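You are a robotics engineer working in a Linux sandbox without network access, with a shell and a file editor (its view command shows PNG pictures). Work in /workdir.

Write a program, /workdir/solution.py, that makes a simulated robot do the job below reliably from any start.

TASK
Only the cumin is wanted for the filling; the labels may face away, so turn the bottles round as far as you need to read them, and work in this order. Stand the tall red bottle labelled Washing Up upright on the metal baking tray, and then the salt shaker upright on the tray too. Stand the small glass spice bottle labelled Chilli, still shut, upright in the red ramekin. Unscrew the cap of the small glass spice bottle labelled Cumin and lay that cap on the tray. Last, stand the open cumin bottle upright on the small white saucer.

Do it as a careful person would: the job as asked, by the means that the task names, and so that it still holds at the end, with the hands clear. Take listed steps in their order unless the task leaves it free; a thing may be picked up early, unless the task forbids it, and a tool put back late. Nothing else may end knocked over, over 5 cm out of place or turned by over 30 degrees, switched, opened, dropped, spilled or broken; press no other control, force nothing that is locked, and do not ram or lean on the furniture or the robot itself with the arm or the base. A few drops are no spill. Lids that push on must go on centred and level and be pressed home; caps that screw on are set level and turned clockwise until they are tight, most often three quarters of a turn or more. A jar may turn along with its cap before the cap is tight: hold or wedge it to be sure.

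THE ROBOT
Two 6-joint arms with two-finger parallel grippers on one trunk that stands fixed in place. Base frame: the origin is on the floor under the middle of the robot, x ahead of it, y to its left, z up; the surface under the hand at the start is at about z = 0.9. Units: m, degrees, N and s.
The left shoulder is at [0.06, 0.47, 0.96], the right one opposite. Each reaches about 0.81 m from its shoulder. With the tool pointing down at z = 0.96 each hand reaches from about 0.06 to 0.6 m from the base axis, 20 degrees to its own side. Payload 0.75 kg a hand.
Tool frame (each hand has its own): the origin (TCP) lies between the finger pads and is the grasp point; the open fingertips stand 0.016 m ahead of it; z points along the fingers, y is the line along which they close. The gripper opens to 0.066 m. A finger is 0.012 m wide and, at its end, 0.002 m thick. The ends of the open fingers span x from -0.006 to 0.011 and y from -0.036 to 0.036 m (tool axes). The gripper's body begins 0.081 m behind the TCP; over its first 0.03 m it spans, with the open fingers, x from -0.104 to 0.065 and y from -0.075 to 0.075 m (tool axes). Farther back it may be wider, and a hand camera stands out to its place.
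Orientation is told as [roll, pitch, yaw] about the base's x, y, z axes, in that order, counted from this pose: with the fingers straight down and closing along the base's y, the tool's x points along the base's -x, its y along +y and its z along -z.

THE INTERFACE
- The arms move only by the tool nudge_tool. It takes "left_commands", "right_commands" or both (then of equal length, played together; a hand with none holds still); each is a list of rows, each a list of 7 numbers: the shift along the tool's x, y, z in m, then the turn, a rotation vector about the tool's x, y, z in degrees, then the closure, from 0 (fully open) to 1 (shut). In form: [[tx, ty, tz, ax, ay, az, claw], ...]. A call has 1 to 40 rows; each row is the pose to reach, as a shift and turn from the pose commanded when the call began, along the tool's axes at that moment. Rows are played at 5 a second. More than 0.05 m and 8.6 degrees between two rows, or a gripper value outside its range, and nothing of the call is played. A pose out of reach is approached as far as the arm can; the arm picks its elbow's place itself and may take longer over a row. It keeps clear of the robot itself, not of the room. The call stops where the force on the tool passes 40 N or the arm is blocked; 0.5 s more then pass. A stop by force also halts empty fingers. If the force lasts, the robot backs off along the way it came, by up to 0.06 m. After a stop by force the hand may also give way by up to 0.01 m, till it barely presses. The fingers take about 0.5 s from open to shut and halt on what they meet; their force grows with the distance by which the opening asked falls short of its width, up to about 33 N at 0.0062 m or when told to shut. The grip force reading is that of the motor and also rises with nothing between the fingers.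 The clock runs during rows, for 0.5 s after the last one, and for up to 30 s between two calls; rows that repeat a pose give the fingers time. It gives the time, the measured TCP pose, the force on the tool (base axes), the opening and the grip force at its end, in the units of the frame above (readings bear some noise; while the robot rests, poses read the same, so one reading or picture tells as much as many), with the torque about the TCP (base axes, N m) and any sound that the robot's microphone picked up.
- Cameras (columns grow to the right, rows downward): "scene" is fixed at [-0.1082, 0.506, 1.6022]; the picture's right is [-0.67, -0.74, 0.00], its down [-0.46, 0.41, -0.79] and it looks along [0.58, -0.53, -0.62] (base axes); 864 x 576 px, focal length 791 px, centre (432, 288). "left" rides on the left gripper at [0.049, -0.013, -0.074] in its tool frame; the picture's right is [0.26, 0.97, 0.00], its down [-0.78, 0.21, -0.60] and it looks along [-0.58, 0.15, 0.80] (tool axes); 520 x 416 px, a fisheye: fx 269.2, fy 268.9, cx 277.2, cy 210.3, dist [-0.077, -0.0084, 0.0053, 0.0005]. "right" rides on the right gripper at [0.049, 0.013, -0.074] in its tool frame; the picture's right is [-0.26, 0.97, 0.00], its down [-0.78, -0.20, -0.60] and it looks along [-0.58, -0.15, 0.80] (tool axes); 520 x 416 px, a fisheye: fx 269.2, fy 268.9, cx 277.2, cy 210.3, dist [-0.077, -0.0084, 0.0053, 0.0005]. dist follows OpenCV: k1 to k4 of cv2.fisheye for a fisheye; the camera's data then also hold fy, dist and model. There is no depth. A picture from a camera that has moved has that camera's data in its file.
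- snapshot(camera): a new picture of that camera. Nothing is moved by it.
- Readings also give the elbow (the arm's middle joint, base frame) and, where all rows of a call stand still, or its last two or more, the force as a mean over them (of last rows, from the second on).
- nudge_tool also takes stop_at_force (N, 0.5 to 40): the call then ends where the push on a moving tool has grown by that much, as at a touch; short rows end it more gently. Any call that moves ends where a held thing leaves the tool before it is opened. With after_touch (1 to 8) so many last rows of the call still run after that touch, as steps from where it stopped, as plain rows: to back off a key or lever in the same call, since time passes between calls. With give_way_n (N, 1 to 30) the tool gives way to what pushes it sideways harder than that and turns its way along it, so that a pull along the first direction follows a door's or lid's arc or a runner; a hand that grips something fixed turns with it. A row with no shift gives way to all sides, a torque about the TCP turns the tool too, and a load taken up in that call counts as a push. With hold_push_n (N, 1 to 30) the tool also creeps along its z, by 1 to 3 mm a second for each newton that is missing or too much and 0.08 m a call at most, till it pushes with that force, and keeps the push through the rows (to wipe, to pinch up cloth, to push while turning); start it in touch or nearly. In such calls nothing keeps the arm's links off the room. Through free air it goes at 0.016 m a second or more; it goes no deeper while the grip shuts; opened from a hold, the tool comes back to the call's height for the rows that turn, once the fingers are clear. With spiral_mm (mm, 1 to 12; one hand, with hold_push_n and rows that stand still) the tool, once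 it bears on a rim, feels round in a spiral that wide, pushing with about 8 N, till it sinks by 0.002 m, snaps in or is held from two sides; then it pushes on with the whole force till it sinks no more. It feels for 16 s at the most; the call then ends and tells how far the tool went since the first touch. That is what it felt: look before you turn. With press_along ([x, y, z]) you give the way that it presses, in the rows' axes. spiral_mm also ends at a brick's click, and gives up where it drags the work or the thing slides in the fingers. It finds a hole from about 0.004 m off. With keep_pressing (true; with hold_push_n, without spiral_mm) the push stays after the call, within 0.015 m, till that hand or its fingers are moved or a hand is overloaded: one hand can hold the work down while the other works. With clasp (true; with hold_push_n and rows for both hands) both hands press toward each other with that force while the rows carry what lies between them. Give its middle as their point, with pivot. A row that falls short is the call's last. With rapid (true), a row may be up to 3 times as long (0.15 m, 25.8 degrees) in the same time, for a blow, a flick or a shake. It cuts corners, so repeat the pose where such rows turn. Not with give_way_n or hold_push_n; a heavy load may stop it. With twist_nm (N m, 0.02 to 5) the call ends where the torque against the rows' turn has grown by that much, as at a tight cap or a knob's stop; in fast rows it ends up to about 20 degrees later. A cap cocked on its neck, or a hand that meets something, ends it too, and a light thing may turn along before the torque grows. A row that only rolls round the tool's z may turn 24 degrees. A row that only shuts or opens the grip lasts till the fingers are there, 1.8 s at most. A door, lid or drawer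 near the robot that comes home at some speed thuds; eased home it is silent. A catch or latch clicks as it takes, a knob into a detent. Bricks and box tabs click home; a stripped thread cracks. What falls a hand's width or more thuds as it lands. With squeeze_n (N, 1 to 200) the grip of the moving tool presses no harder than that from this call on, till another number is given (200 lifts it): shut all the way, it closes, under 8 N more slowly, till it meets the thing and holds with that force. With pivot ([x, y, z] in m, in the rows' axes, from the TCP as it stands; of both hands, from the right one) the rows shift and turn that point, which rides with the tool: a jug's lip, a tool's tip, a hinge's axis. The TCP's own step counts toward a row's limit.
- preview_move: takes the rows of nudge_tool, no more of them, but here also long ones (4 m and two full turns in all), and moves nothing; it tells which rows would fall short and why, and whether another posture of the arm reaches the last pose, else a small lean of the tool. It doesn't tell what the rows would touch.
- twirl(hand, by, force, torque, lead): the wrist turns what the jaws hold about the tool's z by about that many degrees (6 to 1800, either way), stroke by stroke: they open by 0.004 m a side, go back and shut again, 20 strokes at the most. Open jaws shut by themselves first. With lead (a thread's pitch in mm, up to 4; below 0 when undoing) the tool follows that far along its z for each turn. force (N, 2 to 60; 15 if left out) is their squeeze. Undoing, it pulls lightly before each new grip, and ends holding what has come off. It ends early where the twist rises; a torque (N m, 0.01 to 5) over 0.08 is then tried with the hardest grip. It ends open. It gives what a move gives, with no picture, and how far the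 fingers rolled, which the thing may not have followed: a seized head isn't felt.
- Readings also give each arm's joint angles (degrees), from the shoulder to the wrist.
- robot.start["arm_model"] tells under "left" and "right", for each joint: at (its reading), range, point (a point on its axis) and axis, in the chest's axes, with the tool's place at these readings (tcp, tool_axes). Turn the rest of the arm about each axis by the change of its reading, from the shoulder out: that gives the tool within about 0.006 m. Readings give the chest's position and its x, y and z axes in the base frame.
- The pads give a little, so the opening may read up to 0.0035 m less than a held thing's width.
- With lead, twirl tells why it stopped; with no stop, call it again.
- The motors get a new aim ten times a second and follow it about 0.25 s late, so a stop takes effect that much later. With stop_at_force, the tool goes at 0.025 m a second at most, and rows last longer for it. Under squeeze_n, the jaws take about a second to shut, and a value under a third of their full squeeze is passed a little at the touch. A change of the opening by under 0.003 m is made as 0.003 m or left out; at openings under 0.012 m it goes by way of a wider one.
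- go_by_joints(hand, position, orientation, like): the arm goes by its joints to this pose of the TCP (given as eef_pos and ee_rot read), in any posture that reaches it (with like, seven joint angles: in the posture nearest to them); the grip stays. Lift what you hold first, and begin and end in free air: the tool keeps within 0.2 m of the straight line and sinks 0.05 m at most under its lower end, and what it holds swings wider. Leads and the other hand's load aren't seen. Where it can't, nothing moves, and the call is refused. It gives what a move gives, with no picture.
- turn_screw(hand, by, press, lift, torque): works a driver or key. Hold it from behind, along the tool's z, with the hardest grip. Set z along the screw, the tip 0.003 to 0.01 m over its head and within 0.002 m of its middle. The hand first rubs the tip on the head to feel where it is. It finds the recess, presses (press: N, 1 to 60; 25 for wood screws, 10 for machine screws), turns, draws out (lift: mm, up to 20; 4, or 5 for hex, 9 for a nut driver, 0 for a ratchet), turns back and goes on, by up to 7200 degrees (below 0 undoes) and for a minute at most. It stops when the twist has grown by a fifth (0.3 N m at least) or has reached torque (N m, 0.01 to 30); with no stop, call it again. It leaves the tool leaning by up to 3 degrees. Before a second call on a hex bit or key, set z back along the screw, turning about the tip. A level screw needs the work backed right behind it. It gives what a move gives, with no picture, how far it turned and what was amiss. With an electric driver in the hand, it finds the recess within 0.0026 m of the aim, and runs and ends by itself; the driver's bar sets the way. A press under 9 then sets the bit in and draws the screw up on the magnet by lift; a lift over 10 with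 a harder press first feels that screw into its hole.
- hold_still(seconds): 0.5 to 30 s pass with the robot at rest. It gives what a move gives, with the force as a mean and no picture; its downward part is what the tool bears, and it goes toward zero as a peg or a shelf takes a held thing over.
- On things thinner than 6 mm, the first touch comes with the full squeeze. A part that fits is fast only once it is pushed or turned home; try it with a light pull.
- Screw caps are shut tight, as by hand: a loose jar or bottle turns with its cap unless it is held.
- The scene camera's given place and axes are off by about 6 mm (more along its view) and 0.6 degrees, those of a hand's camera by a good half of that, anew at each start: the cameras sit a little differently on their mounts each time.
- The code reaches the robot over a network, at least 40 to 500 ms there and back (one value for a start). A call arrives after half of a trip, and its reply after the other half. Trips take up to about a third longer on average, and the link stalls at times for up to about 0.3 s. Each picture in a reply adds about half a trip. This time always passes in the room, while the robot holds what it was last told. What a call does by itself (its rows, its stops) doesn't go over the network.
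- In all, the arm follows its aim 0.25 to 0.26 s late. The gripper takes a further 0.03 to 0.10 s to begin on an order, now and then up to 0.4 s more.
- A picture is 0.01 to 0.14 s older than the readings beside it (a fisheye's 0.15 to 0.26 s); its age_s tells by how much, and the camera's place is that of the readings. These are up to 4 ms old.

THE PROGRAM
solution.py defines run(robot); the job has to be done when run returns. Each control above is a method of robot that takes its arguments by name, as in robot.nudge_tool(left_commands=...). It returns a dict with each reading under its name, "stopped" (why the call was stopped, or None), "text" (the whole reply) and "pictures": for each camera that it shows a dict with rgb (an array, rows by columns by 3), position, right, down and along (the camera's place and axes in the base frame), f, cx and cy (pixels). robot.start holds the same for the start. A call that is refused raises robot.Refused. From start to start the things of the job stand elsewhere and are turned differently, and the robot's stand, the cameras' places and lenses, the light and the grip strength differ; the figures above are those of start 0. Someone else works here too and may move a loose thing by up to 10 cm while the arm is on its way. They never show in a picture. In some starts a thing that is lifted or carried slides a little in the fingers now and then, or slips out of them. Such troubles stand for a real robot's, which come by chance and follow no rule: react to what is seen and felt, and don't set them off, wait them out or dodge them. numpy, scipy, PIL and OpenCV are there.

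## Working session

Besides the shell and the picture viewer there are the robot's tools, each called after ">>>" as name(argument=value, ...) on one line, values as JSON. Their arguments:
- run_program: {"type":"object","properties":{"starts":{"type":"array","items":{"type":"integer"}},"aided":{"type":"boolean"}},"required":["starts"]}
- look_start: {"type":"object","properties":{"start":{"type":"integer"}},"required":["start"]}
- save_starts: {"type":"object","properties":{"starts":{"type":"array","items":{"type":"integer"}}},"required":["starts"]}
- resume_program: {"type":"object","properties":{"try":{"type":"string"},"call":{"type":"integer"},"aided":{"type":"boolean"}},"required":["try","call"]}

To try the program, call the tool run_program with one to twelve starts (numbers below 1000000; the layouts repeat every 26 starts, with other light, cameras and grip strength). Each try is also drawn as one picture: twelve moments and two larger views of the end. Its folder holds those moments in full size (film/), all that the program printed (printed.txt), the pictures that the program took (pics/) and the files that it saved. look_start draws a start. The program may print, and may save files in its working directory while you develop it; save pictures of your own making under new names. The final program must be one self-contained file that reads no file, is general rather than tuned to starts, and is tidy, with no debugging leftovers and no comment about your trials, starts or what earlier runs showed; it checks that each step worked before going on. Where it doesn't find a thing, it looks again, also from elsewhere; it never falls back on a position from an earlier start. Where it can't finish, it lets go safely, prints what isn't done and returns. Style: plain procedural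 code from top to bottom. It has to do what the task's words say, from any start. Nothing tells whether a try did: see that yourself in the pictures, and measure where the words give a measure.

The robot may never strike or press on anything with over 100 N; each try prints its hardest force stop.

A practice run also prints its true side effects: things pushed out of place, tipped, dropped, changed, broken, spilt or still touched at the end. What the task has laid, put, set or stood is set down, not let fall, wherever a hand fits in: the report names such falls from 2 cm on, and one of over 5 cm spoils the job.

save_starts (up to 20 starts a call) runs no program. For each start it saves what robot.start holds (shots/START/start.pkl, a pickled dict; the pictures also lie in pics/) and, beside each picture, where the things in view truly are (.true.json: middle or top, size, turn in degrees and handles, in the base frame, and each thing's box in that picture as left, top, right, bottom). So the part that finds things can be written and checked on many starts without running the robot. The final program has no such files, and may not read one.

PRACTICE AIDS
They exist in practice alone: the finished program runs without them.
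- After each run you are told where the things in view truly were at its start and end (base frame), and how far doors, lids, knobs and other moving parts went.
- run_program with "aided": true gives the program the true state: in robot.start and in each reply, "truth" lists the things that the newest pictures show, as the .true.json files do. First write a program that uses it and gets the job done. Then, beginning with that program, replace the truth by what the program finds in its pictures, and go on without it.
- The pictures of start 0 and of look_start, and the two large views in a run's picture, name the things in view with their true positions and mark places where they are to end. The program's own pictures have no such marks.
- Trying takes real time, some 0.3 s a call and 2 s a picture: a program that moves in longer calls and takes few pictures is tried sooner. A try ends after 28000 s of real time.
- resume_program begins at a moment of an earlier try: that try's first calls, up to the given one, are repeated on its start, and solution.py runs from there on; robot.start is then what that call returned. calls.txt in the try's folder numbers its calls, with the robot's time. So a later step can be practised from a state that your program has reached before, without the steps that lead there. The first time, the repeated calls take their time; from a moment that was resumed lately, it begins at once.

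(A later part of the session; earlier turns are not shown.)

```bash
    """The least distance of the points from the things on the counter."""
    least = 1.0
    for name in on_counter():
        if name not in ignore:
            above = points[..., 2] - things[name]['floor']
            if name == 'tray':
                depth = inside(name, points[..., :2])
                gaps = [(np.maximum(-depth, depth - 0.02), above - 0.018), (-depth, above - 0.004)]
            else:
                apart = np.linalg.norm(points[..., :2] - pose_of(name)[:2], axis=-1)
                gaps = [(apart - radius, above - height) for radius, height in KINDS[name]['solid']]
            least = min([least] + [np.maximum(*gap).min() for gap in gaps])
    return least


def hand_clearance(hand, q, ignore=()):
    """The room round an arm. The fingertips may come near the surface when they are after the cap."""
    points = arm_cloud(hand, q)
    if 'cap' in ignore:
        points[:, 2] = np.maximum(points[:, 2], true_pose(hand, q)[0][2])
    return min(clearance(points, ignore), points[:, 2].min() - TOP)


def sweep(corners):
    return np.concatenate([np.linspace(a, b, int(abs(b - a).max() / (3 * DEG)) + 2)[1:] for a, b in zip(corners, corners[1:])])


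def spare_room(hand, path):
    """How much more room the empty hand has along a path than it should; it needs less near the two ends."""
    other_arm = cKDTree(arm_cloud(other(hand), read_joints(other(hand))))
    room = np.array([min(hand_clearance(hand, q), other_arm.query(arm_cloud(hand, q), distance_upper_bound=0.06)[0].min())
                     for q in path])
    places = np.array([true_pose(hand, q)[0] for q in path])
    from_ends = np.minimum(*(np.linalg.norm(places - end, axis=1) for end in places[[0, -1]]))
    return (room - np.minimum(0.035, min(room[[0, -1]].min() - 0.004, 0.008) + 0.25 * from_ends)).min()


def travel(robot, hand, stance):
    """Take the empty hand to a stance by the shortest of a few ways that keeps clear of the things."""
    start, goal = read_joints(hand), joints_for(hand, stance)
    if goal is None:
        return False
    ways = [[start, goal]]
    for reach, height, pitch in ((0.5, 1.17, 45), (0.4, 1.2, 50), (0.55, 1.25, 30), (0.35, 1.28, 45), (0.25, 1.25, 60)):
        vias = [joints_for(hand, np.r_[SHOULDER[hand][:2] + reach * np.array([np.cos(q[0]), np.sin(q[0])]), height, pitch, 0, 0])
                for q in (start, goal)]
        if vias[0] is not None and vias[1] is not None:
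            ways += [[start, vias[0], goal], [start, vias[1], goal], [start, *vias, goal]]
    best = (-np.inf, None)
    for way in sorted(ways, key=lambda way: np.linalg.norm(np.diff(way, axis=0), axis=1).sum()):
        path = np.r_[[start], sweep(way)]
        best = max(best, (spare_room(hand, path), path), key=lambda pair: pair[0])
        if best[0] >= 0:
            break
    DBG4('travel', hand, np.round(stance, 3).tolist(), round(best[0], 3))
    return follow(robot, hand, best[1][1:])


def hover_height(hand, stance, name):
    """How far above a stance the whole gripper is over the top of the thing."""
    lowest = (GRIPPER @ stance_axes(hand, stance).T)[:, 2].min() + stance[2]
    return things[name]['floor'] + max(0.05, KINDS[name]['solid'][-1][1] + 0.014) - lowest


def stance_cost(hand, stance, rise, ignore):
    """How unwelcome a stance and the way up from it are, by tight room and a stretched arm."""
    low, high = joints_for(hand, stance), joints_for(hand, raised(stance, rise))
    if low is None or high is None or abs(high - low)[3] > 60 * DEG:
        return np.inf
    room = hand_clearance(hand, low, ignore)
    if room < 0.007:
        return np.inf
    stretch = max(0, 45 - min(low[2], high[2]) / DEG)
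    return (max(0, 0.022 - room) / 0.006) ** 2 + (stretch / 12) ** 2 + (stance[4] / 25) ** 2


def opening_stances(xy):
    """The right hand's stance low on the cumin bottle, and the left hand's on its cap, halfway through a stroke."""
    outward, to_right = xy - SHOULDER['left'][:2], SHOULDER['right'][:2] - xy
    roll = np.arctan2(outward[1], outward[0]) - np.arctan2(to_right[1], to_right[0])
    return np.r_[xy, TOP + 0.058, 11, 0, 0], np.r_[xy, TOP + 0.103, 90, 0, roll / DEG]


def rolled(stance, by):
    return stance + [0, 0, 0, 0, 0, by]


def opens_at(xy):
    """Whether both hands have room and reach to open the cumin bottle at this place."""
    hold, top = opening_stances(xy)
    return floor_at(xy) == TOP and 7 > stance_cost('right', hold, 0.11, ['cumin']) + max(
        stance_cost('left', rolled(top, by), 0.05, ['cumin']) for by in (-STROKE, 0, STROKE))


def landing_spots(name, goal):
    """Where the foot of a thing may go on a goal, each with how unwelcome it is, the best first."""
    radius = KINDS[name]['solid'][0][0]
    if goal == 'counter':
        spots = np.array([[x, y] for x in np.arange(0.37, 0.54, 0.02) for y in np.arange(-0.1, 0.32, 0.02)])
        costs = (np.linalg.norm(spots - WORK_SPOT, axis=1) / 0.06) ** 2
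        if name == 'cumin':
            costs += [0 if opens_at(spot) else 20 for spot in spots]
    elif goal == 'tray':
        spots = np.array([[x, y] for x in np.arange(-0.09, 0.1, 0.02) for y in np.arange(-0.16, 0.17, 0.02)])
        costs = (np.linalg.norm(spots - TRAY_SPOTS[name], axis=1) / 0.05) ** 2
        spots = pose_of(goal)[:2] + spots @ rz(pose_of(goal)[2])[:2, :2].T
        costs[inside(goal, spots) < radius + 0.02] = np.inf
    else:
        return [(0, np.r_[pose_of(goal)[:2], TOP + KINDS[goal]['floor']])]
    found = []
    for k in np.argsort(costs)[:np.isfinite(costs).sum()]:
        foot = np.r_[spots[k], floor_at(spots[k])]
        room = clearance(foot[None], (name, goal)) - radius if foot[2] == TOP or goal == 'tray' else 0
        if room > 0.015:
            found.append((costs[k] + (max(0, 0.06 - room) / 0.02) ** 2, foot))
    return sorted(found, key=lambda pair: pair[0])


def carry_height(goal):
    return 0.06 if goal == 'ramekin' else 0.035


def set_down_stances(hand, name, spots, pitch, height):
    """The stances that set a thing, held at this pitch and height, on one of the spots, the best first."""
    found = []
    for cost, foot in spots:
        if found and cost > min(pair[0] for pair in found) + 1:
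            break
        for dip, over, extra in GRIPS['cap'] if name == 'cap' else [(pitch, height, 0)]:
            for swing in (0, -20, 20):
                stance = np.r_[foot + over * UP, dip, swing, 0]
                total = cost + extra + stance_cost(hand, stance, 0.07, [name])
                if np.isfinite(total):
                    found.append((total, stance))
    return sorted(found, key=lambda pair: pair[0])


def best_grasp(name, goal):
    """The hand and stance that take a thing best for setting it on its goal."""
    best, spots = (np.inf, None, None), landing_spots(name, goal)
    for hand in HANDS:
        for pitch, height, cost in GRIPS[name]:
            options = []
            for swing in (0, -20, 20, -40, 40):
                stance = np.r_[foot_of(name) + height * UP, pitch, swing, 0]
                options.append((cost + stance_cost(hand, stance, hover_height(hand, stance, name), [name]), stance))
            cost, stance = min(options, key=lambda pair: pair[0])
            if cost < best[0]:
                ends = set_down_stances(hand, name, spots, pitch, height)
                if ends and cost + ends[0][0] < best[0]:
                    best = (cost + ends[0][0], hand, stance)
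    return best


def carry_way(hand, start, end, goal):
    """Stances that carry the held thing from one stance to just above another: low, and round other things."""
    held, near = arms[hand]['holds'], read_joints(hand)
    aside = np.r_[unit(np.cross(end[:3] - start[:3], UP)), 0, 0, 0]
    above = raised(end, carry_height(goal))
    best = (-np.inf, None)
    for extra in (0, 0.025, 0.05, 0.09, 0.13):
        a, b = (raised(stance, above[2] + extra - stance[2]) for stance in (start, end))
        for share, detour in [(0.5, 0)] + [(s, d * side) for d in (0.04, 0.08, 0.12) for s in (0.5, 0.2, 0.8) for side in (1, -1)]:
            way = [start, a, a + share * (b - a) + detour * aside, b, above]
            path = straight(hand, way[int(a[2] > start[2]):], near)
            if path is not None:
                load = np.array([p + held['body'] @ R.T for p, R in (true_pose(hand, q) for q in path)])
                room = [hand_clearance(hand, q) for q in path]
                spare = min(clearance(load) + 0.005, *room) - min(0.015, room[0], room[-1]) + 0.002
                if load[..., 0].min() > 0.3 or detour == 0:
                    best = max(best, (spare, way), key=lambda pair: pair[0])
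            if best[0] >= 0:
                return best[1]
    return best[1] if best[0] > -0.008 else None
E
cat > src/f_job.py <<'E'


# ---------------------------------------------------------------- the job

STEPS = [('bottle', 'tray', 'the washing-up bottle stands on the tray'),
         ('salt', 'tray', 'the salt shaker stands on the tray'),
         ('chilli', 'ramekin', 'the chilli bottle stands in the ramekin'),
         ('cap', 'tray', 'the cap of the cumin bottle lies on the tray'),
         ('jar', 'saucer', 'the open cumin bottle stands on the saucer')]
WATCH = dict(left=np.array([0.33, 0.26, 1.27, 68, 0, 0]), right=np.array([0.3, -0.22, 1.24, 70, 0, 0]))
VIEWPOINTS = [('left', WATCH['left']), ('right', WATCH['right']),
              ('left', np.array([0.3, 0.39, 1.28, 72, 0, 0])), ('left', np.array([0.27, 0.14, 1.24, 68, 0, 0])),
              ('right', np.array([0.29, -0.06, 1.2, 64, 0, 0])), ('right', np.array([0.42, -0.12, 1.19, 62, 0, 0])),
              ('left', np.array([0.45, 0.22, 1.27, 55, 0, 0])), ('left', np.array([0.42, 0.42, 1.27, 60, 0, 0]))]


def is_at(hand, stance):
    return np.linalg.norm(tcp(hand) - stance[:3]) < 0.03


def stand_by(robot, hand):
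    if not is_at(hand, WATCH[hand]):
        travel(robot, hand, WATCH[hand])
    if not arms[hand]['in_step']:
        get_in_step(robot, hand)


def get_ready(robot):
    for hand in HANDS:
        q = read_joints(hand)
        tucked = joints_for(hand, np.r_[SHOULDER[hand][:2] + 0.28 * np.array([np.cos(q[0]), np.sin(q[0])]), 1.28, 65, 0, 0])
        follow(robot, hand, sweep([q, tucked]))
        get_in_step(robot, hand)
    for hand in ('right', 'left'):
        for y, roll in ((0.45, 0), (0.3, 0), (0.4, 40)):
            travel(robot, hand, np.array([0.45, y if hand == 'left' else y - 0.7, 1.34, 5, 0, roll]))
            if calibrate_camera(robot, hand):
                break
            DBG4('calibration failed', hand)
        stand_by(robot, hand)


def survey(robot, names, least=2):
    """Look from one viewpoint after another until each of these things has been seen anew, and from two sides."""
    since, names = now['time'], [name for name in names if name in things and things[name]['exists']]
    for count, (hand, stance) in enumerate(VIEWPOINTS, 1):
        stand_by(robot, other(hand))
        if not is_at(hand, stance):
            travel(robot, hand, stance)
        look(robot, hand, KINDS)
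        missing = [name for name in names if things[name]['seen'] < since or not is_sure(name)]
        if count >= least and not missing:
            break
    stand_by(robot, hand)
    DBG4('SURVEY', count, 'missing', missing)
    return not missing


def peek(robot, hand, name, stance):
    """From just short of a thing, check that it still stands where the stance expects it."""
    hover = raised(stance, hover_height(hand, stance, name))
    for back, pitch in ((0.035, 50), (0.06, 42), (0.09, 35)):
        spot = np.r_[hover[:3] - back * unit(stance_axes(hand, stance)[:, 2] * [1, 1, 0]), max(pitch, stance[3]), stance[4:]]
        while joints_for(hand, spot) is not None and hand_clearance(hand, joints_for(hand, spot)) < 0.012:
            spot = raised(spot, 0.02)
        if travel(robot, hand, spot):
            return name in look(robot, hand) and np.linalg.norm(pose_of(name)[:2] - stance[:2]) < 0.012
    return False


def reach_for(robot, hand, name, stance):
    """Lower the open fingers round a thing. Gives the stance reached, or None with the hand clear of it."""
    if not peek(robot, hand, name, stance):
        DBG4('NOT SEEN', name)
        return None
    stance = np.r_[pose_of(name)[:2], stance[2:]]
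    hover = raised(stance, hover_height(hand, stance, name))
    if travel(robot, hand, hover) and settle(robot, hand, hover):
        if move_straight(robot, hand, [hover, stance]) and settle(robot, hand, stance):
            return stance
        rise_clear(robot, hand, name, stance)
    return None


def rise_clear(robot, hand, name, stance):
    stance = np.r_[tcp(hand), stance[3:]]
    for share in (1, 0.8, 0.6):
        if move_straight(robot, hand, [stance, raised(stance, max(0.02, share * hover_height(hand, stance, name)))]):
            break


def has_grip(hand):
    return now[hand + '_width'] > 0.01


def take_hold(hand, name):
    p, R = true_pose(hand, read_joints(hand))
    arms[hand]['holds'] = dict(name=name, body=(placed(name, KINDS[name]['body'], pose_of(name)) - p) @ R,
                               width=now[hand + '_width'], height=p[2] - things[name]['floor'])


def let_go(robot, hand, name, stance):
    """Open the fingers and rise clear of the thing."""
    if arms[hand]['holds']:
        arms[hand]['holds'] = None
        assume(name, np.r_[tcp(hand)[:2], pose_of(name)[2]], 0.01)
    set_claw(robot, hand, 0)
    rise_clear(robot, hand, name, stance)


def lower_to_touch(robot, hand, stance):
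    """Go down in small steps until the hand stops following, a little below the stance at most."""
    stuck = 0
    while stuck < 2 and tcp(hand)[2] > stance[2] - 0.02 and has_grip(hand):
        z = tcp(hand)[2]
        if not step_to(robot, hand, raised(stance, z - stance[2] - 0.004)):
            break
        stuck = stuck + 1 if tcp(hand)[2] > z - 0.0015 else 0
        DBG4('  down', np.round((tcp(hand) - stance[:3]) * 1e3, 1), now[hand + '_ft_force'], now[hand + '_width'])
    return stuck == 2


def bring_over(robot, hand, stance, goal):
    """Carry the held thing to just above its goal. Gives the stance that would set it down there."""
    held = arms[hand]['holds']
    for _, end in set_down_stances(hand, held['name'], landing_spots(held['name'], goal), stance[3], held['height'])[:6]:
        way = carry_way(hand, np.r_[tcp(hand), stance[3:]], end, goal)
        if way:
            DBG4('way', np.round(way, 3).tolist())
            if move_straight(robot, hand, way[:2]) and has_grip(hand):
                DBG4('lifted', now[hand + '_width'])
                if move_straight(robot, hand, way[1:], 0.018) and settle(robot, hand, way[-1]) and has_grip(hand):
                    DBG4('carried', now[hand + '_width'])
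                    return end
            return None
    DBG4('NO WAY')
    return None


def carry(robot, hand, stance, goal):
    """Take the held thing from a stance to its goal, following the goal if that is moved, and set it down."""
    name = arms[hand]['holds']['name']
    for _ in range(3):
        end = bring_over(robot, hand, stance, goal)
        if end is None:
            break
        stance = end
        if goal == 'counter':
            break
        before = pose_of(goal).copy()
        look(robot, hand)
        if is_at(other(hand), WATCH[other(hand)]):
            look(robot, other(hand), [goal])
        if np.linalg.norm((pose_of(goal) - before)[:2]) < 0.006:
            break
    if has_grip(hand):
        if end is not None:
            move_straight(robot, hand, [raised(end, carry_height(goal)), raised(end, 0.016)])
        else:
            stance = np.r_[tcp(hand)[:2], floor_at(tcp(hand)[:2]) + arms[hand]['holds']['height'], stance[3:]]
        lower_to_touch(robot, hand, stance)
    let_go(robot, hand, name, stance)


def shift(robot, name, goal):
    """One attempt at moving a thing to a goal. False if no hand can do that from where it stands."""
    cost, hand, stance = best_grasp(name, goal)
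    DBG4('PLAN', name, goal, round(cost, 2), hand, stance if stance is None else np.round(stance, 3).tolist())
    if hand is None:
        return False
    stance = reach_for(robot, hand, name, stance)
    if stance is not None:
        set_claw(robot, hand, 1)
        DBG4('closed', hand, name, now[hand + '_width'], now[hand + '_gripper_force'])
        if has_grip(hand):
            take_hold(hand, name)
            carry(robot, hand, stance, goal)
        else:
            let_go(robot, hand, name, stance)
    stand_by(robot, hand)
    return True


def unscrew(robot, top):
    """Turn the cap anticlockwise, stroke by stroke, until a light pull lifts it off the bottle in the right hand."""
    first, last = rolled(top, STROKE), rolled(top, -STROKE)
    for stroke in range(12):
        if not (move_straight(robot, 'left', [last if stroke else top, first], 0.03) and settle(robot, 'left', first)):
            return False
        set_claw(robot, 'left', 1)
        if not (has_grip('left') and has_grip('right') and move_straight(robot, 'left', [first, last], 0.025)):
            return False
        if stroke >= 2:
            apart = tcp('left')[2] - tcp('right')[2]
            step_to(robot, 'left', np.r_[last[:2], tcp('left')[2] + 0.01, last[3:]])
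            DBG4('pull', stroke, round((tcp('left')[2] - tcp('right')[2] - apart) * 1e3, 1), now['left_width'], now['right_width'])
            if tcp('left')[2] - tcp('right')[2] > apart + 0.005:
                return move_straight(robot, 'left', [raised(last, 0.01), raised(last, 0.035)]) and has_grip('right')
            step_to(robot, 'left', last)
        set_claw(robot, 'left', 0.24)
    return False


def open_cumin(robot):
    """One attempt at holding the cumin bottle, taking its cap off and laying that on the tray."""
    hold = reach_for(robot, 'right', 'cumin', opening_stances(pose_of('cumin')[:2])[0])
    if hold is None:
        return
    set_claw(robot, 'right', 1)
    DBG4('holding', now['right_width'])
    assume('cumin', pose_of('cumin').copy(), 0.004)
    top = opening_stances(pose_of('cumin')[:2])[1]
    hover = raised(top, 0.05)
    outside = hover + np.r_[0.1 * unit(SHOULDER['left'][:2] - top[:2]), 0.04, 0, 0, 0]
    if has_grip('right') and travel(robot, 'left', outside) and move_straight(robot, 'left', [outside, hover], 0.02):
        if 'cumin' in look(robot, 'left'):
            top[:2] = hover[:2] = pose_of('cumin')[:2]
            set_claw(robot, 'left', 0.15)
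            if settle(robot, 'left', hover) and move_straight(robot, 'left', [hover, top]) and unscrew(robot, top):
                lay_cap_down(robot, rolled(top, -STROKE))
        if arms['left']['claw'] > 0:
            set_claw(robot, 'left', 0)
            here = np.r_[tcp('left'), top[3:5], top[5] + (read_joints('left')[5] - joints_for('left', top)[5]) / DEG]
            move_straight(robot, 'left', [here, hover, outside])
    stand_by(robot, 'left')
    let_go(robot, 'right', 'jar' if things['jar']['exists'] else 'cumin', hold)


def lay_cap_down(robot, stance):
    place = pose_of('cumin').copy()
    things['cumin'].update(exists=False, known=False)
    assume('jar', place, 0.004)
    assume('cap', np.r_[tcp('left')[:2], 0], 0.004)
    things['cap']['floor'] = tcp('left')[2] - GRIPS['cap'][0][1]
    take_hold('left', 'cap')
    stance = np.r_[tcp('left'), stance[3:]]
    away = np.r_[stance[:2] + 0.1 * unit(stance[:2] - SHOULDER['right'][:2]), stance[2:5], 0]
    move_straight(robot, 'left', [stance, away], 0.018)
    carry(robot, 'left', away, 'tray')


def is_done(name, goal):
    margin = dict(tray=0.008 + KINDS[name]['solid'][0][0], ramekin=0.02, saucer=0.055)[goal]
    return things[name]['exists'] and is_sure(name) and inside(goal, pose_of(name)[:2]) > margin


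def attempt(robot, name, goal):
    """One attempt at a step, or at what has to come first for it."""
    if not things[name]['exists']:
        if opens_at(pose_of('cumin')[:2]):
            open_cumin(robot)
            return survey(robot, ['cumin', 'cap', 'jar', 'tray'])
        name, goal = 'cumin', 'counter'
    if not shift(robot, name, goal):
        shift(robot, name, 'counter')
    return survey(robot, [name, goal])


def run(robot):
    begin(robot.start)
    get_ready(robot)
    survey(robot, KINDS, 5)
    for name, goal, _ in STEPS:
        for _ in range(5):
            if is_done(name, goal):
                break
            if not attempt(robot, name, goal):
                DBG4('LOST')
                if name not in ('salt', 'cap', 'jar'):
                    return print('lost', name)
                if not is_sure(name) and things[name]['exists']:
                    print('not verified', name)
                    break
    print([name for name, goal, _ in STEPS if not is_done(name, goal)], 'not done')
E
./build.sh
cat > tmp/plan.py <<'E'
# offline planner feasibility over the layouts
import sys; sys.path.insert(0,'/workdir/tmp')
from rec import *
from layouts import layout
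exec(open('/workdir/src/f_job.py').read())
D=pickle.load(open('/workdir/runs/010_start0/rec.pkl','rb'))
def setq(hand,st):
    q=joints_for(hand,st)/MIRROR[hand]/DEG;now[hand+'_joint angles']=[q[0],q[1],0,*q[2:]]
for n in map(int,sys.argv[1:]) if len(sys.argv)>1 else range(26):
  for swap in(0,1):
    load(D[0]);belief['x']=np.zeros(34+3*len(KINDS));belief['P']=np.eye(len(belief['x']))
    things.clear()
    for k in KINDS: things[k]=dict(exists=False,known=False,floor=TOP,seen=0,seen_from=[])
    T,J=layout(n);T['cumin'],T['chilli']=J[swap],J[1-swap]
    for k in T: assume(k,np.r_[T[k],0],.001)
    for h in HANDS: setq(h,WATCH[h])
    out=[];t0=time.time()
    def sh(name,goal):
        cost,hand,st=best_grasp(name,goal)
        if hand is None: out.append(name+' NONE');return False
        setq(hand,st);take_hold(hand,name)
        for c,end in set_down_stances(hand,name,landing_spots(name,goal),st[3],arms[hand]['holds']['height'])[:6]:
            way=carry_way(hand,st,end,goal)
            if way: break
        arms[hand]['holds']=None;setq(hand,WATCH[hand])
        out.append('%s %s%.1f p%d h%d s%d'%(name[:3],hand[0],cost,st[3],(st[2]-TOP)*1e3,st[4])+(' NOWAY' if not way else (' +%d'%round((way[1][2]-way[-1][2])*1e3) if way[1][2]>way[-1][2]+.001 else '')+(' det' if abs(np.cross((way[2]-way[1])[:3],unit((way[3]-way[1])[:3]))[2])>.01 else '')))
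        assume(name,np.r_[end[:2],0],.001);return True
    for name,goal in(('bottle','tray'),('salt','tray'),('chilli','ramekin')):
        if not sh(name,goal): sh(name,'counter');sh(name,goal)
    if not opens_at(pose_of('cumin')[:2]): sh('cumin','counter');out.append(str(opens_at(pose_of('cumin')[:2])))
    xy=pose_of('cumin').copy();things['cumin'].update(exists=False,known=False);assume('jar',xy,.001)
    e=set_down_stances('left','cap',landing_spots('cap','tray'),90,.02);out.append('cap %.1f p%d'%(e[0][0],e[0][1][3]))
    sh('jar','saucer')
    print(n,' | '.join(out),'%.0fs'%(time.time()-t0),flush=True)
E
python tmp/plan.py
```

```text
0 bot l0.1 p30 h200 s0 | sal l0.4 p45 h55 s0 | chi r4.0 p35 h93 s0 | cum l0.0 p30 h61 s0 | True | cap 1.6 p80 | jar l0.0 p30 h61 s0 1s
0 bot l0.1 p30 h200 s0 | sal l0.4 p45 h55 s0 | chi r4.2 p35 h93 s0 | cap 1.6 p80 | jar l0.0 p30 h61 s0 0s
1 bot l0.1 p30 h200 s0 | sal l3.4 p45 h55 s-40 +25 det | chi l6.2 p22 h61 s-20 | cap 1.6 p80 | jar l0.0 p30 h61 s0 1s
1 bot l0.1 p30 h200 s0 | sal l3.4 p45 h55 s-40 +25 det | chi r4.0 p35 h93 s0 | cap 1.6 p80 | jar l0.0 p30 h61 s0 1s
2 bot l0.1 p30 h200 s0 | sal l0.2 p45 h55 s0 det | chi l5.6 p22 h61 s0 | cap 1.6 p80 | jar l0.0 p30 h61 s0 0s
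2 bot l0.1 p30 h200 s0 | sal l0.2 p45 h55 s0 det | chi r4.0 p35 h93 s0 | cap 1.6 p80 | jar l0.0 p30 h61 s0 0s
3 bot l0.1 p30 h200 s0 | sal l0.0 p45 h55 s0 | chi l5.6 p22 h61 s0 | cap 1.6 p80 | jar l0.0 p30 h61 s0 0s
3 bot l0.1 p30 h200 s0 | sal l0.0 p45 h55 s0 | chi r4.0 p35 h93 s0 | cum l0.0 p30 h61 s0 | True | cap 1.6 p80 | jar l0.0 p30 h61 s0 1s
4 bot l0.1 p30 h200 s0 | sal l2.1 p55 h59 s-20 det | chi r4.6 p35 h93 s-20 det | cum l0.0 p30 h61 s0 | True | cap 1.6 p80 | jar l0.0 p30 h61 s0 1s
4 bot l0.1 p30 h200 s0 | sal l2.1 p55 h59 s-20 det | chi r4.0 p35 h93 s0 | cap 1.6 p80 | jar l0.0 p30 h61 s0 0s
5 bot l0.1 p30 h200 s0 | sal l0.2 p45 h55 s0 +25 det | chi l5.6 p22 h61 s0 | cap 1.6 p80 | jar l0.0 p30 h61 s0 1s
5 bot l0.1 p30 h200 s0 | sal l0.2 p45 h55 s0 +25 det | chi r4.0 p35 h93 s0 | cap 1.6 p80 | jar l0.0 p30 h61 s0 1s
6 bot l0.1 p30 h200 s0 | sal l0.0 p45 h55 s0 | chi r5.1 p35 h93 s-20 | cum l0.0 p30 h61 s0 | True | cap 1.6 p80 | jar l0.0 p30 h61 s0 1s
6 bot l0.1 p30 h200 s0 | sal l0.0 p45 h55 s0 | chi r4.0 p35 h93 s0 | cap 1.6 p80 | jar l0.0 p30 h61 s0 0s
7 bot l0.1 p30 h200 s0 | sal l0.3 p45 h55 s0 +25 det | chi l5.8 p22 h61 s0 | cum l0.0 p30 h61 s0 | True | cap 1.6 p80 | jar l0.0 p30 h61 s0 1s
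7 bot l0.1 p30 h200 s0 | sal l0.3 p45 h55 s0 +25 det | chi r4.0 p35 h93 s0 | cum l0.0 p30 h61 s0 | True | cap 1.6 p80 | jar l0.0 p30 h61 s0 1s
8 bot l0.1 p30 h200 s0 | sal l0.6 p45 h55 s0 | chi r4.0 p35 h93 s0 | cap 1.6 p80 | jar l0.0 p30 h61 s0 0s
8 bot l0.1 p30 h200 s0 | sal l0.6 p45 h55 s0 | chi r4.6 p35 h93 s-20 det | cum l0.0 p30 h61 s0 | True | cap 1.6 p80 | jar l0.0 p30 h61 s0 1s
9 bot l0.1 p30 h200 s0 | sal l0.8 p45 h55 s0 +50 det | chi l5.6 p22 h61 s0 | cum l0.0 p30 h61 s0 | True | cap 1.6 p80 | jar l0.0 p30 h61 s0 1s
9 bot l0.1 p30 h200 s0 | sal l0.8 p45 h55 s0 +50 det | chi r4.0 p35 h93 s0 | cap 1.6 p80 | jar l0.0 p30 h61 s0 1s
10 bot l0.1 p30 h200 s0 | sal l0.0 p45 h55 s0 | chi r4.0 p35 h93 s0 | cum l0.0 p30 h61 s0 | True | cap 1.6 p80 | jar l0.0 p30 h61 s0 1s
10 bot l0.1 p30 h200 s0 | sal l0.0 p45 h55 s0 | chi r4.0 p35 h93 s0 | cap 1.6 p80 | jar l0.0 p30 h61 s0 0s
11 bot l0.1 p30 h200 s0 | sal l0.8 p45 h55 s-20 det | chi l6.2 p22 h61 s-20 | cap 1.6 p80 | jar l0.0 p30 h61 s0 1s
11 bot l0.1 p30 h200 s0 | sal l0.8 p45 h55 s-20 det | chi r4.0 p35 h93 s0 | cap 1.6 p80 | jar l0.0 p30 h61 s0 1s
12 bot l0.9 p20 h200 s0 det | sal l1.9 p35 h55 s0 det | chilli NONE | chi l0.0 p30 h61 s0 | chi r6.3 p35 h93 s-20 | cum l0.0 p30 h61 s0 | True | cap 5.2 p70 | jar r0.0 p30 h61 s0 1s
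12 bot l0.9 p20 h200 s0 det | sal l1.9 p35 h55 s0 det | chi r4.0 p35 h93 s0 | cum l0.0 p30 h61 s0 | True | cap 5.2 p70 | jar r0.0 p30 h61 s0 1s
13 bot l0.0 p30 h200 s0 | sal l0.2 p45 h55 s0 +25 det | chi l4.0 p35 h93 s0 | cap 1.4 p90 | jar l0.0 p30 h61 s0 1s
13 bot l0.0 p30 h200 s0 | sal l0.2 p45 h55 s0 +25 det | chi l4.0 p35 h93 s0 | cum l0.0 p30 h61 s0 | True | cap 1.4 p90 | jar l0.0 p30 h61 s0 1s
14 bot l0.5 p20 h200 s0 | sal l1.6 p35 h55 s0 +50 det | chilli NONE | chi l0.0 p30 h61 s0 | chi r4.4 p35 h93 s0 | cum l0.0 p30 h61 s0 | True | cap 2.7 p70 | jar l0.0 p30 h61 s0 1s
14 bot l0.5 p20 h200 s0 | sal l1.6 p35 h55 s0 +50 det | chi r4.4 p35 h93 s0 | cum l0.0 p30 h61 s0 | True | cap 2.7 p70 | jar l0.0 p30 h61 s0 1s
15 bot l0.5 p20 h200 s0 | sal l0.0 p45 h55 s0 | chi r4.4 p35 h93 s0 det | cum l0.0 p30 h61 s0 | True | cap 2.7 p70 | jar l0.0 p30 h61 s0 1s
15 bot l0.5 p20 h200 s0 | sal l0.0 p45 h55 s0 | chi r4.4 p35 h93 s0 | cap 2.7 p70 | jar l0.0 p30 h61 s0 0s
16 bot l0.1 p30 h200 s0 | sal l0.0 p45 h55 s0 det | chi r4.2 p35 h93 s0 | cum l0.0 p30 h61 s0 | True | cap 1.6 p80 | jar l0.0 p30 h61 s0 1s
16 bot l0.1 p30 h200 s0 | sal l0.0 p45 h55 s0 det | chi r4.0 p35 h93 s0 | cap 1.6 p80 | jar l0.0 p30 h61 s0 0s
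17 bot l0.0 p30 h200 s0 | sal l2.8 p45 h55 s-40 | chi l4.0 p35 h93 s0 det | cum l0.0 p30 h61 s0 | True | cap 1.4 p90 | jar l0.0 p30 h61 s0 1s
17 bot l0.0 p30 h200 s0 | sal l2.8 p45 h55 s-40 | chi r4.0 p35 h93 s0 | cap 1.4 p90 | jar l0.0 p30 h61 s0 0s
18 bot l0.9 p20 h200 s0 | sal l3.0 p35 h55 s0 +50 det | chilli NONE | chi l0.0 p30 h61 s0 | chi r4.0 p35 h93 s0 | cum l0.0 p30 h61 s0 | True | cap 5.2 p70 | jar r0.0 p30 h61 s0 2s
18 bot l0.9 p20 h200 s0 | sal l3.0 p35 h55 s0 +50 det | chi r4.0 p35 h93 s0 | cum l0.0 p30 h61 s0 | True | cap 5.2 p70 | jar r0.0 p30 h61 s0 1s
19 bot l0.9 p20 h200 s0 | sal l3.1 p35 h55 s0 +50 det | chilli NONE | chi l0.0 p30 h61 s0 | chi r4.0 p35 h93 s0 det | cum l0.0 p30 h61 s0 | True | cap 5.2 p70 | jar r0.0 p30 h61 s0 2s
19 bot l0.9 p20 h200 s0 | sal l3.1 p35 h55 s0 +50 det | chi r4.0 p35 h93 s0 | cum l0.0 p30 h61 s0 | True | cap 5.2 p70 | jar r0.0 p30 h61 s0 1s
20 bot l0.9 p20 h200 s0 | sal l0.7 p45 h55 s0 | chi r6.0 p35 h93 s20 | cap 5.2 p70 | jar r0.0 p30 h61 s0 0s
20 bot l0.9 p20 h200 s0 | sal l0.7 p45 h55 s0 | chi r4.0 p35 h93 s0 det | cum l0.0 p30 h61 s0 | True | cap 5.2 p70 | jar r0.0 p30 h61 s0 1s
21 bot l0.4 p20 h200 s0 | sal l2.7 p45 h55 s-40 | chi l5.6 p22 h61 s0 | cap 2.0 p70 | jar l0.0 p30 h61 s0 0s
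21 bot l0.4 p20 h200 s0 | sal l2.7 p45 h55 s-40 | chi r5.6 p22 h61 s0 | cap 2.0 p70 | jar l0.0 p30 h61 s0 0s
22 bot l0.1 p30 h200 s0 | sal l0.0 p45 h55 s0 | chi r4.0 p35 h93 s0 | cap 1.6 p80 | jar l0.0 p30 h61 s0 0s
22 bot l0.1 p30 h200 s0 | sal l0.0 p45 h55 s0 | chi r4.0 p35 h93 s0 +50 | cum l0.0 p30 h61 s0 | True | cap 1.6 p80 | jar l0.0 p30 h61 s0 1s
23 bot l0.1 p30 h200 s0 | sal l0.0 p45 h55 s0 | chi l5.6 p22 h61 s0 | cum l0.0 p30 h61 s0 | True | cap 1.6 p80 | jar l0.0 p30 h61 s0 1s
23 bot l0.1 p30 h200 s0 | sal l0.0 p45 h55 s0 | chi r4.0 p35 h93 s0 | cap 1.6 p80 | jar l0.0 p30 h61 s0 0s
24 bot l0.1 p30 h200 s0 | sal l0.8 p45 h55 s-20 det | chi r4.0 p35 h93 s0 | cap 1.6 p80 | jar l0.0 p30 h61 s0 0s
24 bot l0.1 p30 h200 s0 | sal l0.8 p45 h55 s-20 det | chi r4.0 p35 h93 s0 | cap 1.6 p80 | jar l0.0 p30 h61 s0 0s
25 bot l0.9 p20 h200 s0 | sal l1.8 p45 h55 s0 det | chi r4.2 p35 h93 s0 | cum l0.0 p30 h61 s0 | True | cap 5.2 p70 | jar r0.0 p30 h61 s0 1s
25 bot l0.9 p20 h200 s0 | sal l1.8 p45 h55 s0 det | chi r4.0 p35 h93 s0 | cum l0.0 p30 h61 s0 | True | cap 5.2 p70 | jar r0.0 p30 h61 s0 1s
```

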